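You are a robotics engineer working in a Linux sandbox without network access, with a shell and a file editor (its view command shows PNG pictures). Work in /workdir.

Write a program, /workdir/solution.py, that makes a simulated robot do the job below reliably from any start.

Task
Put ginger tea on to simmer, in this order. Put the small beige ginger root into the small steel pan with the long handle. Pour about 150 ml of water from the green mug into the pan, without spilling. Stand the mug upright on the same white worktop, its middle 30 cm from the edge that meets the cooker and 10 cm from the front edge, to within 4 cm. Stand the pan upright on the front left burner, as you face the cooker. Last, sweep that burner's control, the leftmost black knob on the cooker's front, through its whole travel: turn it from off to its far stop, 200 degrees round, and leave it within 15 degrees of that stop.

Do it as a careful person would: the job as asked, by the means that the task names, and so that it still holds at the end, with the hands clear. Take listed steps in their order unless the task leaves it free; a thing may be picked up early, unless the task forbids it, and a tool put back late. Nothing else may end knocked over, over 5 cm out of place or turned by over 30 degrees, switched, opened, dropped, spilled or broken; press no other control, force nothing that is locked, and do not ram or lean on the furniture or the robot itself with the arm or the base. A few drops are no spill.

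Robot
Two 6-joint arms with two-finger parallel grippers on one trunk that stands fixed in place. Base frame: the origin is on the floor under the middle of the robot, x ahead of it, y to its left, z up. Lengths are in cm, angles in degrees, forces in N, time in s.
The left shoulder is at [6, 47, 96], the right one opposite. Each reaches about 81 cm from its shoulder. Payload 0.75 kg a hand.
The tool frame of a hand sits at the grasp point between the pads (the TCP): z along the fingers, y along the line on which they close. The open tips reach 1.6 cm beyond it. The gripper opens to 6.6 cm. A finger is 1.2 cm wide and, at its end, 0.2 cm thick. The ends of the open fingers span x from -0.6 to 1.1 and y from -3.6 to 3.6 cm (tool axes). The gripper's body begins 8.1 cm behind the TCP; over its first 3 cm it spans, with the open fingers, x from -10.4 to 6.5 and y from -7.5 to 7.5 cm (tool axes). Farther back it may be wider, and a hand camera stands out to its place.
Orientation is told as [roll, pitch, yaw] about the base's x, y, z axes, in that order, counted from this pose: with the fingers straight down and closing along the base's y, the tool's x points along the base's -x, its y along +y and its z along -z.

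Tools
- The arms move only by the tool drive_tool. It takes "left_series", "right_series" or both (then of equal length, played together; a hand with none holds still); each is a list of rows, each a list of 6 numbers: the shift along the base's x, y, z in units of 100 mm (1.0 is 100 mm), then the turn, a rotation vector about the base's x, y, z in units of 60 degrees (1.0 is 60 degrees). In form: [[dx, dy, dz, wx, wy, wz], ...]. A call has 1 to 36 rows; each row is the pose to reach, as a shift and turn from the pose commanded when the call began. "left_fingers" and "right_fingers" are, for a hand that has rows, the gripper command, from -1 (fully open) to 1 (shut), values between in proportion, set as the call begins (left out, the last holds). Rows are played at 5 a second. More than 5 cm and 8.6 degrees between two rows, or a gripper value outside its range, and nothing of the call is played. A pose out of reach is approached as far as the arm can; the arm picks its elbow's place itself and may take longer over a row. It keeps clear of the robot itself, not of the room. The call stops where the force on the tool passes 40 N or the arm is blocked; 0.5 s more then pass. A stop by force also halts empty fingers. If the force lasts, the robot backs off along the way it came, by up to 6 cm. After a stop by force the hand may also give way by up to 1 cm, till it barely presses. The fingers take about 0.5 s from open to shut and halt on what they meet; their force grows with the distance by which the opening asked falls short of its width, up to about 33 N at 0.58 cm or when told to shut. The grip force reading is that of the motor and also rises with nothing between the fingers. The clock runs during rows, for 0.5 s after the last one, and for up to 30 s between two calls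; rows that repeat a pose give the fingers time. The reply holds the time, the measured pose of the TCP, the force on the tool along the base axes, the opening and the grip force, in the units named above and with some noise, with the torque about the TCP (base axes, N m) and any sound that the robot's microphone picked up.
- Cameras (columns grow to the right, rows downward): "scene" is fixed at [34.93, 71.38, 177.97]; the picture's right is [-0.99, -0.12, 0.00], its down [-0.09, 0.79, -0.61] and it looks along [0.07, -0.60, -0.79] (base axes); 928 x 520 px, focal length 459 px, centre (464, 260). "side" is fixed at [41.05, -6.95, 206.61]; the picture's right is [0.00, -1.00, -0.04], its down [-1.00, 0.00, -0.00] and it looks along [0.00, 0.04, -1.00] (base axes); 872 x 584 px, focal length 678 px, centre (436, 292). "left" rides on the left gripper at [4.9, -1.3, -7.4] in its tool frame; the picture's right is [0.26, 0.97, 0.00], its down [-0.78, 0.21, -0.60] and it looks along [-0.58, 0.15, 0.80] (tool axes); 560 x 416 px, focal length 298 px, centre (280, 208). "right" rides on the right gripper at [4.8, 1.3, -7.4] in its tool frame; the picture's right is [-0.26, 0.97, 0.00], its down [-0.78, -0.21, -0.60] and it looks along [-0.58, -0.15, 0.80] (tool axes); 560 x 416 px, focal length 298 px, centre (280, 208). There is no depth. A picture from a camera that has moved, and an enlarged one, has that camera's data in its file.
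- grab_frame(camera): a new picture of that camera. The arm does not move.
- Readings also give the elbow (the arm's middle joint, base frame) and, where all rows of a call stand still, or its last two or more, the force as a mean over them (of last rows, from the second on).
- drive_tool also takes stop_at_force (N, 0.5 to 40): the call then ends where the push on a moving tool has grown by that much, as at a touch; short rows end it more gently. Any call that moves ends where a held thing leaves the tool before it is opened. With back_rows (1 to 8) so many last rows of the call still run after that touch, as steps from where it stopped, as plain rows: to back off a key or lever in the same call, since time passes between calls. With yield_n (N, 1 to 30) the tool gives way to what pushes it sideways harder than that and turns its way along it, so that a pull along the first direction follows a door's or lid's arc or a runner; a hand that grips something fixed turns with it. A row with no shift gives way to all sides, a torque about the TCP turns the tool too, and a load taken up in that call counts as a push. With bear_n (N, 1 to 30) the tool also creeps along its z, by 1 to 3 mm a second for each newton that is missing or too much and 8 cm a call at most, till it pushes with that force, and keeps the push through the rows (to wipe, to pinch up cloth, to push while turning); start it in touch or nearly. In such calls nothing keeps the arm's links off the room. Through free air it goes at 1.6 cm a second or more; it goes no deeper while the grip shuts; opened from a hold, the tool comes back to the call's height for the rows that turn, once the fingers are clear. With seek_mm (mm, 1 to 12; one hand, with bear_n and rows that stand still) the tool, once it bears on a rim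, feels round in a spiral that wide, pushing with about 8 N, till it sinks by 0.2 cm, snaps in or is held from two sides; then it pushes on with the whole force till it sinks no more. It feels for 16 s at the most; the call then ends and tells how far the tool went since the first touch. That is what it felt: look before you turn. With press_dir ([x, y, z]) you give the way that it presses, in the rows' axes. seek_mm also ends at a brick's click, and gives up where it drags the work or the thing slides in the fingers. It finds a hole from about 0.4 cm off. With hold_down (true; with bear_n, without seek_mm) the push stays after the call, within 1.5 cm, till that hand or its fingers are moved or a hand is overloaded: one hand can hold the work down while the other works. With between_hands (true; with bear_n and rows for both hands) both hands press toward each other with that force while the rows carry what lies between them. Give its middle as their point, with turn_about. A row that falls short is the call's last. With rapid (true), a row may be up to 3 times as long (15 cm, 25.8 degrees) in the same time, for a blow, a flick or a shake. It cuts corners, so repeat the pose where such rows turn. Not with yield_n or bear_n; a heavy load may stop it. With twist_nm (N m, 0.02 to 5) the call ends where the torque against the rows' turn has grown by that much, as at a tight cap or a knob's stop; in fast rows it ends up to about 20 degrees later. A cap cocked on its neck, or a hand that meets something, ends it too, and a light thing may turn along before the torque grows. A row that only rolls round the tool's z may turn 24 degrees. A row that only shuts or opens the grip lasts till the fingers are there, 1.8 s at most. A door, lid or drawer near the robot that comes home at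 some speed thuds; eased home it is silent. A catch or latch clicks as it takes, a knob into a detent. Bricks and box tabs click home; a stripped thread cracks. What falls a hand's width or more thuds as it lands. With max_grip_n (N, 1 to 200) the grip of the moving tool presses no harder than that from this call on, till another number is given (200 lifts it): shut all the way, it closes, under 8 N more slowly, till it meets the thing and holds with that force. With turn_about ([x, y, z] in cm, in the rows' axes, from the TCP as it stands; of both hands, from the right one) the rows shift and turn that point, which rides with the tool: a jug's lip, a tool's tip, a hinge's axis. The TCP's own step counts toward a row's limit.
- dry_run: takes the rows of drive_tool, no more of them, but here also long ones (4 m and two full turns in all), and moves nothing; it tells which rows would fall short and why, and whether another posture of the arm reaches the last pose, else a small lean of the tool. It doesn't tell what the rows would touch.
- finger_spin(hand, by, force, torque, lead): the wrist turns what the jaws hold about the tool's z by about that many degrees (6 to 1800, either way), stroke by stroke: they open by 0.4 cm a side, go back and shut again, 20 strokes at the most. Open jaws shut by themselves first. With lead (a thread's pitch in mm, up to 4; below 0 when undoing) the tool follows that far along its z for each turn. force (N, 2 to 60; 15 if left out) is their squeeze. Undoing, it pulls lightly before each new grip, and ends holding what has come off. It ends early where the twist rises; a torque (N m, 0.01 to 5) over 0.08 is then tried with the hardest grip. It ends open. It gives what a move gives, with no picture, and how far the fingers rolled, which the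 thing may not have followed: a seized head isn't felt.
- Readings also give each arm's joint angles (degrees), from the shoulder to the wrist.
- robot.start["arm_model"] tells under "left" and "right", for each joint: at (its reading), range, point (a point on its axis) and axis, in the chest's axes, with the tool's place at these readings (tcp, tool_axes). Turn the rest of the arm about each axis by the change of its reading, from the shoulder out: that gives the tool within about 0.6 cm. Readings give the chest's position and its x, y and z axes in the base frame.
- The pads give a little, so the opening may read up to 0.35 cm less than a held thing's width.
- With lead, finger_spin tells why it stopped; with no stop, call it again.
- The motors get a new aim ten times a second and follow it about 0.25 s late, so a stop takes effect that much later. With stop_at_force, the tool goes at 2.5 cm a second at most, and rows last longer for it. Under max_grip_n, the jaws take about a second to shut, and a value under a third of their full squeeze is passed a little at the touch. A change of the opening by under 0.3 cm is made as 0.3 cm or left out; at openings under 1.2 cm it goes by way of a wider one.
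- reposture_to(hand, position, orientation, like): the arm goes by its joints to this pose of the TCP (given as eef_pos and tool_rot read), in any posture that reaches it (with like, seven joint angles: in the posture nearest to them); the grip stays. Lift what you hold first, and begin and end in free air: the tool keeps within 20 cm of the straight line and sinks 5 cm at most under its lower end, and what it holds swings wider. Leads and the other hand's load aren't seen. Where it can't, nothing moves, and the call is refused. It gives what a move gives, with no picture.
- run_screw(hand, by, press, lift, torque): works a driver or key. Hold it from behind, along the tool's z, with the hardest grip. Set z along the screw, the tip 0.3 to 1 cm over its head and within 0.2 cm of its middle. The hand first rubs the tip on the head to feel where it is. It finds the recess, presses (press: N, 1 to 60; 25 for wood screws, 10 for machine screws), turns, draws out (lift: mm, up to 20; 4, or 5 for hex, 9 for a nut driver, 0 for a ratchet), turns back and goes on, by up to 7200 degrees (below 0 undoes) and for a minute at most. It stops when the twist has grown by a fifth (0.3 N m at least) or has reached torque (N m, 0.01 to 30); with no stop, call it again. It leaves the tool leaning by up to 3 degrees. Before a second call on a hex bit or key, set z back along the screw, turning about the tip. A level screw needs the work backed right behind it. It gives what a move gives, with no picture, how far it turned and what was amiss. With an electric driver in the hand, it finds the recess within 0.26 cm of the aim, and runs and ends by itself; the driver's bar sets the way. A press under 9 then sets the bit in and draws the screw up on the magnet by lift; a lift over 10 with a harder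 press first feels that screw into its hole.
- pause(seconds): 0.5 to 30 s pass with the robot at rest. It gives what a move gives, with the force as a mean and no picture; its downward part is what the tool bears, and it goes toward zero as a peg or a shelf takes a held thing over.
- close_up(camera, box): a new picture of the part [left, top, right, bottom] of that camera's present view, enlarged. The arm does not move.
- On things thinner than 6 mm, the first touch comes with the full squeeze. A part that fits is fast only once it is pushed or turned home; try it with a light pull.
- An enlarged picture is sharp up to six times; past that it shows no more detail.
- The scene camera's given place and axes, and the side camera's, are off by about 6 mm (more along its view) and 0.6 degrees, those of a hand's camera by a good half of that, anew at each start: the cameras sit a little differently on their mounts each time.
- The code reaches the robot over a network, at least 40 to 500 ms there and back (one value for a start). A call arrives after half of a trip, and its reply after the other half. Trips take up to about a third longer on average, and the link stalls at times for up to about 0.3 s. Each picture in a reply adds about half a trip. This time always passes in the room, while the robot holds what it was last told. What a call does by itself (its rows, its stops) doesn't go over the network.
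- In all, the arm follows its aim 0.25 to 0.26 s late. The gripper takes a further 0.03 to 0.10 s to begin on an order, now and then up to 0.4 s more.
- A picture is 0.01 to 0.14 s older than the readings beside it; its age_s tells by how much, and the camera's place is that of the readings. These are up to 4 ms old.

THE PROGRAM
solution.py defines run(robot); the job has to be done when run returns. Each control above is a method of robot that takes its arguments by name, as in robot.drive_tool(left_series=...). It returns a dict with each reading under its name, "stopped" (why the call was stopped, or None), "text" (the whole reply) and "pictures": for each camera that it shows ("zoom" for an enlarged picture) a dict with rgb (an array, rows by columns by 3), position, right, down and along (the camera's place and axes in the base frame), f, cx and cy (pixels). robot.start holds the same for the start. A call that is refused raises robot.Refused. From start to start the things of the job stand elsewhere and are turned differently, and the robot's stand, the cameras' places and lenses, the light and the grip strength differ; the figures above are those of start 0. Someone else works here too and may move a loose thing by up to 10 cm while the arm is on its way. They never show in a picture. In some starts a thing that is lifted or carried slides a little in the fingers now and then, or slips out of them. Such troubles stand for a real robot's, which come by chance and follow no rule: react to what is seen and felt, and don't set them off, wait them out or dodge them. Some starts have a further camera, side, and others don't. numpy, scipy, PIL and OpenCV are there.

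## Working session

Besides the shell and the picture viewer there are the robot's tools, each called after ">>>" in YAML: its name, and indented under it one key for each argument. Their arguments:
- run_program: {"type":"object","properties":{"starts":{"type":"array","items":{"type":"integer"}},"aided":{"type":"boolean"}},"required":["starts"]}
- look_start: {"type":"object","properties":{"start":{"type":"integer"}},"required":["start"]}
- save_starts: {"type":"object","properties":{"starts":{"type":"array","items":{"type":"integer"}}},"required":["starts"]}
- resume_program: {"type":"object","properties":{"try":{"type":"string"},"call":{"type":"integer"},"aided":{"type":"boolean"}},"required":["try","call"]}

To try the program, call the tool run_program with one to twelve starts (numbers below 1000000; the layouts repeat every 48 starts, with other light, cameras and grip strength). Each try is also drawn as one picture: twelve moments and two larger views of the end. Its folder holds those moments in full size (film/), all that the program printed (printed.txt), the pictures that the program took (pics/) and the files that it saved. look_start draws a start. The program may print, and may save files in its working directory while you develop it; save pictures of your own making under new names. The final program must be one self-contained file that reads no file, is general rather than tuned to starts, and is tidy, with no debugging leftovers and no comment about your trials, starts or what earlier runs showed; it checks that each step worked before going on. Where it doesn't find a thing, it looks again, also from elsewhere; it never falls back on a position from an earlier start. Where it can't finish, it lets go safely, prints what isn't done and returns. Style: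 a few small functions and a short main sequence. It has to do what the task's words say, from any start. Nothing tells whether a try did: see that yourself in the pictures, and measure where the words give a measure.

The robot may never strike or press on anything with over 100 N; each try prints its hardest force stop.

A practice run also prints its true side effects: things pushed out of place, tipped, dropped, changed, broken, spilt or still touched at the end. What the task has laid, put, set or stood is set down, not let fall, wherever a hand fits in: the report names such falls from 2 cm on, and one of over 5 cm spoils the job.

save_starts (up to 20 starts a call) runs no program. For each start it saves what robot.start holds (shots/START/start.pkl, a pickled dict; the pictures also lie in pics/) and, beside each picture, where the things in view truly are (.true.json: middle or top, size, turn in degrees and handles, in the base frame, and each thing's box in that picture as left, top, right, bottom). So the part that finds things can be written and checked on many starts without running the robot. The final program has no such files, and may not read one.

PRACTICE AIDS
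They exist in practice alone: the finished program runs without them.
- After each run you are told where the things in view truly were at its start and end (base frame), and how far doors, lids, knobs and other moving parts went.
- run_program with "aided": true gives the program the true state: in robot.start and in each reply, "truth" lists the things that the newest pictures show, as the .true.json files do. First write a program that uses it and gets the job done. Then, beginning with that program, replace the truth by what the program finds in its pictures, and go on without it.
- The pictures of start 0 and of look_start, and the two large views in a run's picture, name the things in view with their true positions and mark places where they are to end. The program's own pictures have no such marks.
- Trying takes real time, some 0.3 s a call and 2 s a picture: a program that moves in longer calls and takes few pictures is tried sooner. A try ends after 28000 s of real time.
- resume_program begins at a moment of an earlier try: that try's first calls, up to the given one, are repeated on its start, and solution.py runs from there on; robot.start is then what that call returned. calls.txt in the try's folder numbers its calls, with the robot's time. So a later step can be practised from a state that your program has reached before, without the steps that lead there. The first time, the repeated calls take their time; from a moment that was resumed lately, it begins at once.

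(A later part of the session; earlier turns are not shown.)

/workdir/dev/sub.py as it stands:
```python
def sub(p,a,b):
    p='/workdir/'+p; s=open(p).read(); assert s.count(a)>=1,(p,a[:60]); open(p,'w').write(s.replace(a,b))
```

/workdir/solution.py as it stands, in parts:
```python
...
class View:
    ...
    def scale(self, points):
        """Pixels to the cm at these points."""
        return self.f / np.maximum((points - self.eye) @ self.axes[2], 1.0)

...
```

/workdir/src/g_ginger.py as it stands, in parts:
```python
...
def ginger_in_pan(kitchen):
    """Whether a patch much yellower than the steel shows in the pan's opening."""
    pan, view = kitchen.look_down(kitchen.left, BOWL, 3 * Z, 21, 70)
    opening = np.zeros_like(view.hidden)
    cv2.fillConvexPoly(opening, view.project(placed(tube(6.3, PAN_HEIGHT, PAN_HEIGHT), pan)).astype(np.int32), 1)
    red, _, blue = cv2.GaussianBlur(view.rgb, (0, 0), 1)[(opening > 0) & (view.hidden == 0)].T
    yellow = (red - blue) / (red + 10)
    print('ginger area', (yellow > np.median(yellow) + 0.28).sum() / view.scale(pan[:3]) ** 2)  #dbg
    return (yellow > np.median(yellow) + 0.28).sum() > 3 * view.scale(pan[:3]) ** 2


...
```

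View /workdir/dev/o70.png

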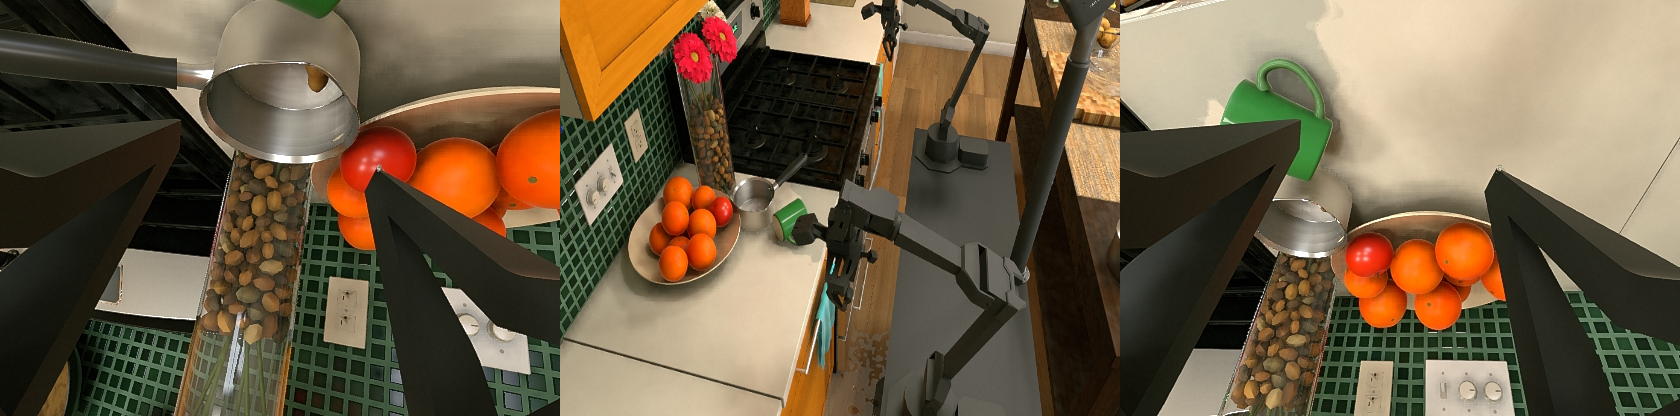

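```bash
cd /workdir && grep -H "ginger area" runs/0[5-9]*/log.txt runs/10[0-2]*/log.txt | awk '{printf "%s %.2f\n", $1, $NF}' | sed 's/runs.//; s/.log.txt:ginger//' | sort -k2 -n | awk '{printf "%s:%s  ", $1,$2} END {print ""}'; cat src/d_arm.py
```

```text
058_start119:0.00  082_start4816:0.00  082_start4816:0.00  102_start19:0.00  058_start119:0.01  102_start13:0.02  101_start41:0.04  101_start40:0.05  102_start41:0.08  101_start25:0.14  101_start44:0.15  100_start33644:0.20  102_start8:0.20  101_start9:0.21  100_start33644:0.22  100_start33644:0.24  100_start33644:0.26  088_start14406:0.28  102_start6:0.29  101_start2:0.38  102_start30:0.41  100_start33644:0.49  102_start2:0.54  102_start8:0.54  101_start0:0.56  101_start8:0.56  101_start2:0.70  102_start22:0.72  102_start8:1.16  102_start8:1.17  102_start8:1.29  102_start8:1.30  101_start2:3.44  101_start25:4.43  102_start2:5.32  088_start14406:5.40  060_start102:5.58  084_start2:5.61  102_start6:5.62  082_start4828:5.71  102_start41:5.81  058_start98:6.03  076_start150:6.09  088_start14402:6.21  076_start2:6.23  080_start2:6.37  085_start9609:6.37  101_start8:6.40  085_start9608:6.44  080_start144:6.45  080_start6:6.55  082_start4816:6.65  101_start9:6.66  080_start150:6.67  060_start36:6.80  100_start33612:7.09  060_start30:7.11  075_start146:7.22  075_start150:7.36  102_start30:7.39  076_start166:7.41  085_start9630:7.42  101_start0:7.73  058_start102:7.90  085_start9636:7.97  067_start144:8.20  085_start9646:8.20  080_start166:8.27  075_start144:8.30  088_start14422:8.45  060_start22:8.51  080_start0:8.54  058_start104:8.69  067_start166:8.73  085_start9625:8.76  100_start33636:8.80  084_start0:8.87  075_start169:8.88  082_start4819:9.07  102_start22:9.07  076_start144:9.09  060_start121:9.41  102_start13:9.63  088_start14400:9.73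  085_start9629:10.05  088_start14417:10.27  060_start86:10.40  082_start4826:10.43  058_start133:10.45  095_start24027:10.46  060_start0:10.57  088_start14423:10.66  085_start9637:10.68  088_start14427:10.68  101_start44:10.72  075_start145:10.76  067_start145:10.81  058_start135:10.88  101_start40:10.88  060_start109:10.97  058_start119:10.99  085_start9642:11.00  102_start19:11.03  076_start145:11.10  058_start114:11.23  082_start4807:11.27  088_start14401:11.35  082_start4815:11.49  088_start14421:11.52  101_start41:11.57  088_start14441:11.61  082_start4814:11.65  085_start9644:11.66  082_start4833:11.72  084_start23:11.98  082_start4834:12.12  085_start9641:12.25  088_start14403:12.28  084_start4816:12.47  082_start4821:12.48  076_start23:12.53  058_start109:12.64  058_start116:12.68  082_start4805:12.69  088_start14429:12.72  058_start143:12.78  082_start4832:12.81  067_start147:12.96  058_start139:12.97  085_start9624:13.24  075_start147:13.30  058_start121:16.13  


# ---------------------------------------------------------------- the arms

class Setback(Exception):
    """A step has gone wrong and has to be begun again."""


def postures(side, place, axes):
    """Both sets of joint angles (wrist bent either way) that reach a pose; none if it is too far."""
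    mirror = -1 if side == "left" else 1
    span = span_of(side, place, axes)
    reach = norm(span)
    if not 9 < reach < UPPER_ARM + FOREARM - 0.3:
        return []
    lift, fold = (np.degrees(np.arccos((a * a + reach * reach - b * b) / (2 * a * reach)))
                  for a, b in ((UPPER_ARM, FOREARM), (FOREARM, UPPER_ARM)))
    waist, lean = bearing(span), angle_between(Z, span)
    at_wrist = (turn(Z * waist) @ turn(Y * (lean + fold))).T @ axes
    bend = angle_between(Z, at_wrist[:, 2])
    first = bearing(at_wrist[:, 2])
    last = bearing((turn(Z * first) @ turn(Y * bend)).T @ at_wrist[:, 0])
    return [np.array([mirror * waist, lean - lift - ELBOW_OFFSET, 0, lift + fold + ELBOW_OFFSET,
                      mirror * wrap(first + flip), sign * bend, mirror * wrap(last + flip)])
            for flip, sign in ((0, 1), (180, -1))]


def leeway(joints):
    """Degrees that the joint nearest to its stop has left."""
    return np.delete(np.minimum(joints - JOINT_RANGE[:, 0], JOINT_RANGE[:, 1] - joints), 2).min()


def wrist_ease(joints):
    return np.minimum(joints - JOINT_RANGE[:, 0], JOINT_RANGE[:, 1] - joints)[4:].min()


def span_of(side, place, axes):
    """From the shoulder to the wrist."""
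    return place - HAND_LENGTH * axes[:, 2] - SHOULDERS[side]


def in_reach(side, place, axes):
    return (norm(span_of(side, place, axes)) < FULL_STRETCH - 0.2
            and any(leeway(joints) > 5 for joints in postures(side, place, axes)))


def drawn_in(side, place, axes):
    """The place itself or, if it is too far, the nearest one on its level that the arm stretches to."""
    span = span_of(side, place, axes)
    excess = norm(span[:2]) - np.sqrt(max(FULL_STRETCH ** 2 - span[2] ** 2, 0))
    return place - max(excess, 0) * heading(bearing(span))


def first_in_reach(side, poses):
    for pose in poses:
        if in_reach(side, *pose):
            return pose
    raise Setback(f"the {side} arm can't reach")


def between(start, end, step, swing):
    """Poses from one to another, the last included, at most `step` and `swing` apart."""
    rotation = turn_of(end[1] @ start[1].T)
    count = int(np.ceil(max(norm(end[0] - start[0]) / step, norm(rotation) / swing, 1)))
    return [(start[0] + share * (end[0] - start[0]), turn(share * rotation) @ start[1])
            for share in np.arange(1, count + 1) / count]


class Hand:
    """An arm with its gripper and camera. `skew` is what the tool is truly turned beyond its reading."""

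    def __init__(self, robot, side, readings):
        self.robot, self.side, self.readings = robot, side, readings
        self.skew = np.eye(3)
        self.load = self.hold = self.taken_at = None

    def call(self, control, **arguments):
        reply = getattr(self.robot, control)(**arguments)
        self.readings.update(reply)
        return reply

    def reading(self, name):
        return np.array(self.readings[f"{self.side}_{name}"], float)

    @property
    def place(self):
        return self.reading("eef_pos")

    @property
    def read_axes(self):
        return Rotation.from_euler("xyz", self.reading("tool_rot"), degrees=True).as_matrix() @ FINGERS_DOWN

    @property
    def axes(self):
        return self.read_axes @ self.skew

    @property
    def opening(self):
        return float(self.reading("grip_width"))

    @property
    def span(self):
        return span_of(self.side, self.place, self.axes)

    def note_hold(self, pose):
        """Remembers how the thing at this pose sits in the hand."""
        self.hold = self.axes.T @ (pose[:3] - self.place), self.axes.T @ axes_of(pose)

    def held_pose(self, slip=np.eye(3)):
        return pose_of(self.place + self.axes @ slip @ self.hold[0], self.axes @ slip @ self.hold[1])

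    @property
    def held_tilt(self):
        return norm(self.held_pose()[4:])

    def bringing(self, place, axes):
        """The tool's pose that has the held thing at this place, with these axes."""
        tool = axes @ self.hold[1].T
        return place - tool @ self.hold[0], tool

    def about_wrist(self, axes, waist=0):
        """The tool's pose with these axes that leaves shoulder and elbow as they are, the waist turned by so much."""
        return SHOULDERS[self.side] + turn(waist * Z) @ self.span + HAND_LENGTH * axes[:, 2], axes

    def play(self, poses, **options):
        """Plays poses as rows, from where the tool is. Tells whether they all ran."""
        place, axes = self.place, self.axes
        for first in range(0, len(poses), 36):
            part = poses[first:first + 36]
            rows = [np.r_[(p - place) / 10, turn_of(a @ axes.T) / 60].tolist() for p, a in part]
            if self.call("drive_tool", **{f"{self.side}_series": rows}, **options)["stopped"]:
                print('STOP', self.readings['stopped'][:75])  #dbg
                self.check_load()
                return False
            if norm(turn_of(part[-1][1] @ self.axes.T)) > 6: print('SHORT', self.reading('joint angles').round())  #dbg
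            place, axes = part[-1]
        self.check_load()
        return True

    def move(self, place, axes=None, speed=12.0, within=4.0, **options):
        """Goes straight to a pose and makes up for sag till it is `within` so many cm of it."""
        axes = self.axes if axes is None else axes
        goal = drawn_in(self.side, place, axes), axes
        stops = 0
        for _ in range(5):
            poses = between((self.place, self.axes), goal, speed / 5, min(0.6 * speed, 8))
            stopped = not self.play(poses + poses[-1:], **options)
            miss = max(norm(goal[0] - self.place), norm(turn_of(goal[1] @ self.axes.T)) / 4)
            if miss < within or stopped and "stop_at_force" in options:
                return
            stops += stopped
            if stops > (3 if self.load else 1):
                raise Setback(f"the {self.side} arm is blocked")
            if stopped and self.load and norm(self.span) > 42 and self.place[2] > self.taken_at[0][2] + 2:
                self.fold()

    def creep(self, place, axes):
        """Goes straight in short steps, so that the joints' friction can't take the tool far off the line."""
        for pose in between((self.place, axes), (place, axes), 1.1, 8):
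            self.move(*pose, speed=4, within=0.6)

    def fold(self):
        """Draws a loaded arm in, first raising the shoulder and then bending the elbow.

        Were both done at once with the arm stretched, the joints' friction would read as a collision.
        """
        span, axes = self.span, self.axes
        high, eased = (self.place - span + turn(angle * unit(np.cross(span, Z))) @ span * 1.005 for angle in (15, 10))
        corners = [(place, axes) for place in (self.place, high, eased, np.r_[eased[:2], self.place[2] + 1])]
        self.play([pose for start, end in zip(corners, corners[1:]) for pose in between(start, end, 1.4, 8)])
        print('folded', norm(span).round(1), norm(self.span).round(1), self.place, self.reading('wrist_force'))  #dbg

    def swing_to(self, place, axes):
        """Goes through free air by the joints, into the posture that is farthest from their stops."""
        place = drawn_in(self.side, place, axes @ self.skew.T)
        like = max(postures(self.side, place, axes @ self.skew.T), key=wrist_ease)
        orientation = Rotation.from_matrix(axes @ self.skew.T @ FINGERS_DOWN).as_euler("xyz", degrees=True)
        return not self.call("reposture_to", hand=self.side, position=place.tolist(), orientation=orientation.tolist(),
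                             like=like.tolist())["stopped"]

    def travel(self, place, axes):
        """Rises clear of the things on the worktop, crosses over, and comes down to a pose."""
        if self.place[2] < CLEAR_Z - 1:
            self.move(np.r_[self.place[:2], CLEAR_Z])
        self.swing_to(np.r_[place[:2], max(place[2], CLEAR_Z)], axes)
        self.move(place, axes, within=0.6)

    def park(self):
        place = SHOULDERS[self.side] + [22, 0, 20]
        if norm(self.place - place) > 4:
            self.travel(place, FINGERS_DOWN)

    def hover(self, target, distance, dip, aside=0.12):
        """Has the camera look at a place past the fingers, as steeply as the arm can, up to `dip`."""
        course = bearing(target - SHOULDERS[self.side])
        ahead = distance * np.array([-0.11, aside if self.side == "left" else -aside, 1])
        self.travel(*first_in_reach(self.side, [(target - aim(course, d) @ ahead, aim(course, d))
                                                for d in range(dip, 25, -3)]))

    def overlook(self, target, distance):
        """Has the camera, rolled above the fingers, look down between them at a place beyond the arm's reach."""
        course = bearing(target - SHOULDERS[self.side])

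        def pose(dip):
            sight = aim(course, dip)[:, 2]
            axes = turn(130 * sight) @ aim(course, dip + 22)
            return target - distance * sight - axes @ CAMERA_PLACE, axes
        self.travel(*first_in_reach(self.side, map(pose, range(48, 10, -3))))

    def touch(self, direction, force, rows):
        """Goes on until the tool bears lightly on something."""
        self.play([(self.place, self.axes)] * rows, bear_n=force, press_dir=direction.tolist())

    def fingers(self, opening, rows=3, **options):
        command = float(np.clip(1 - opening / 3.3, -1, 1))
        self.play([(self.place, self.axes)] * rows, **{f"{self.side}_fingers": command}, **options)
        return self.opening

    def check_load(self):
        if self.load and self.opening < self.load.least_width:
            name, self.load = self.load.name, None
            raise Setback(f"the {name} isn't between the fingers")

    def grasp(self, thing, pose, force):
        """Shuts the fingers on the thing that stands at this pose."""
        self.fingers(0, rows=8, max_grip_n=force)
        self.note_hold(pose)
        self.load, self.taken_at = thing, (self.place, self.axes)
        self.check_load()

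    def set_down(self, place, axes):
        """Carries the load over a pose of the tool and lowers it till it stands."""
        self.move(np.r_[place[:2], max(self.place[2], place[2] + 6)], axes, speed=8, within=1.5)
        self.move(place + 6 * Z, axes, speed=6, within=0.5)
        self.move(place + 1.5 * Z, axes, speed=2.5, within=0.6, stop_at_force=35)
        print('over', self.place - place, self.reading('wrist_force'))  #dbg
        self.move(place - 0.3 * Z, axes, speed=2, stop_at_force=35)
        print('further', self.place - place, self.reading('wrist_force'))  #dbg

    def withdraw(self):
        """Puts a load back where it was taken, draws the open fingers back, and parks."""
        if self.load:
            place, axes = self.taken_at
            self.move(np.r_[self.place[:2], max(self.place[2] + 3, place[2] + 7)], axes, speed=6)
            self.set_down(place, axes)
        if self.place[2] < CLEAR_Z:
            self.let_go(-8 * self.axes[:, 2])
        elif self.opening < 6:
            self.fingers(6.6)
        self.park()

    def let_go(self, away):
        """Opens as far as the load needs, draws back, and opens fully."""
        load, self.load = self.load, None
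        self.fingers(max(load.free_width if load else 2.3, self.opening + 0.5), rows=4)
        self.move(self.place + away, speed=6)
        self.fingers(6.6)

    def close_up(self, view, place, radius):
        """An enlarged picture of what lies round a place in the view just taken."""
        zoomed = View(self.call("close_up", camera=self.side, box=view.box(place, radius))["pictures"]["zoom"])
        zoomed.hide_fingers(self.place, self.read_axes, self.opening)
        zoomed.rotate(self.axes @ self.read_axes.T, self.place)
        return zoomed

    def look(self, level=True):
        """A picture of the hand's camera, set square by the room's edges."""
        view = View(self.call("grab_frame", camera=self.side)["pictures"][self.side])
        view.hide_fingers(self.place, self.read_axes, self.opening)
        if level:
            self.skew = self.read_axes.T @ squaring_turn(view, 3.0) @ self.read_axes
        view.rotate(self.axes @ self.read_axes.T, self.place)
        return view

    def hide_load(self, view):
        if self.load:
            view.hide(placed(1.08 * self.load.cloud, self.held_pose()))
        return view
```

```bash
cd /workdir/dev && cat > ed.py <<'E'
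from sub import sub
sub('src/g_ginger.py',".sum() > 3 * view.scale(pan[:3]) ** 2",".sum() > 1.5 * view.scale(pan[:3]) ** 2")
E
python3 ed.py; cd /workdir && dev/mk.sh && python3 dev/lint.py; cp solution.py dev/final_v7.py; rm -rf dev/src_v7; cp -r src dev/src_v7; wc solution.py; grep -n "dbg\|LOG\|START\|open(" solution.py; diff dev/final_v6.py solution.py
```

```text
built
1436 lines
 1436  8298 65672 solution.py
785c785
<         return score / thing.sure / (1 if not near_by else 0.75 if norm(pose[:2] - near[:2]) > 2 else 0.55)
---
>         return score / thing.sure / (np.interp(norm(pose[:2] - near[:2]), (3.5, 6), (0.55, 0.75)) if near_by else 1)
909c909
<     """Tool axes that come at the root steeply and lengthwise, as far as reach and its neighbours allow."""
---
>     """Tool axes that come at the root steeply and lengthwise, as far as reach and room allow, with their opening."""
912d911
<     cloud = hand_cloud(4.8)
914,915c913,914
<     for askew, dip, bank in product(range(-24, 25, 8), range(45, 95, 7), (-12, 0, 12)):
<         axes = turn(heading(along + askew) * bank) @ aim(along + askew, dip)
---
>     for askew, dip, bank in product(range(-40, 41, 8), range(45, 95, 7), (-12, 0, 12)):
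>         axes, opening = turn(heading(along + askew) * bank) @ aim(along + askew, dip), max(4.8, 3.6 + abs(askew) / 17)
918,919c917,921
<             room = min(clearance(place + cloud @ axes.T, obstacles) for place in way)
<             options.append((room - (askew / 30) ** 2 - abs(bank) / 40 - abs(dip - 78) / 80, axes))
---
>             cloud = hand_cloud(opening) @ axes.T
>             room = min(clearance(place + cloud, obstacles) for place in way)
>             awkward = (askew / 30) ** 2 + abs(bank) / 40 + abs(dip - 78) / 80
>             if room > 0.35:
>                 options.append((1.7 * np.log(room) - awkward, axes, opening))
921,922c923,937
<         raise Setback("the ginger is out of reach")
<     return max(options, key=lambda option: option[0])[1]
---
>         raise Setback("the ginger is out of reach, or too close behind something")
>     return max(options, key=lambda option: option[0])[1:]
> 
> 
> def inward_lift(hand, from_edge, obstacles):
>     """The tool's pose that has the root up and in from the worktop's front edge, as far as reach and room allow."""
>     start, cloud = (hand.place, hand.axes), hand_cloud(hand.opening)
>     wrist = hand.place - (HAND_LENGTH + 5.5) * hand.axes[:, 2]
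>     wanted = np.clip(6.5 - from_edge, 0, max(FULL_STRETCH - norm(hand.span), 0) + 0.7)
> 
>     def merit(pose):
>         room = min(clearance(place + cloud @ axes.T, obstacles) for place, axes in between(start, pose, 1.5, 4))
>         return room - abs(pose[0][0] - start[0][0] - wanted) / 3
>     swung = (turn(-angle * Y) @ hand.axes for angle in range(16))
>     return max(((drawn_in(hand.side, wrist + HAND_LENGTH * axes[:, 2], axes), axes) for axes in swung), key=merit)
926c941
<     hand = kitchen.left
---
>     hand, obstacles = kitchen.left, kitchen.obstacles(MUG, PAN)
928c943
<     axes = ginger_approach(hand.side, ginger, kitchen.obstacles(MUG, PAN))
---
>     axes, opening = ginger_approach(hand.side, ginger, obstacles)
937c952
<     hand.move(place + 1.5 * Z, axes, speed=5, within=0.35, left_fingers=-0.45)
---
>     hand.move(place + 1.5 * Z, axes, speed=5, within=0.35, left_fingers=1 - opening / 3.3)
939c954
<     hand.fingers(3.4)
---
>     hand.fingers(opening - 1.4)
942c957
<     if hand.opening > 3.3:
---
>     if hand.opening > opening - 1.5:
946c961
<     hand.move(hand.place - 6 * axes[:, 2], speed=6)
---
>     hand.move(*inward_lift(hand, ginger[0] - kitchen.corner[0], obstacles), speed=7)
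967c982
<     return (yellow > np.median(yellow) + 0.28).sum() > 3 * view.scale(pan[:3]) ** 2
---
>     return (yellow > np.median(yellow) + 0.28).sum() > 1.5 * view.scale(pan[:3]) ** 2
```

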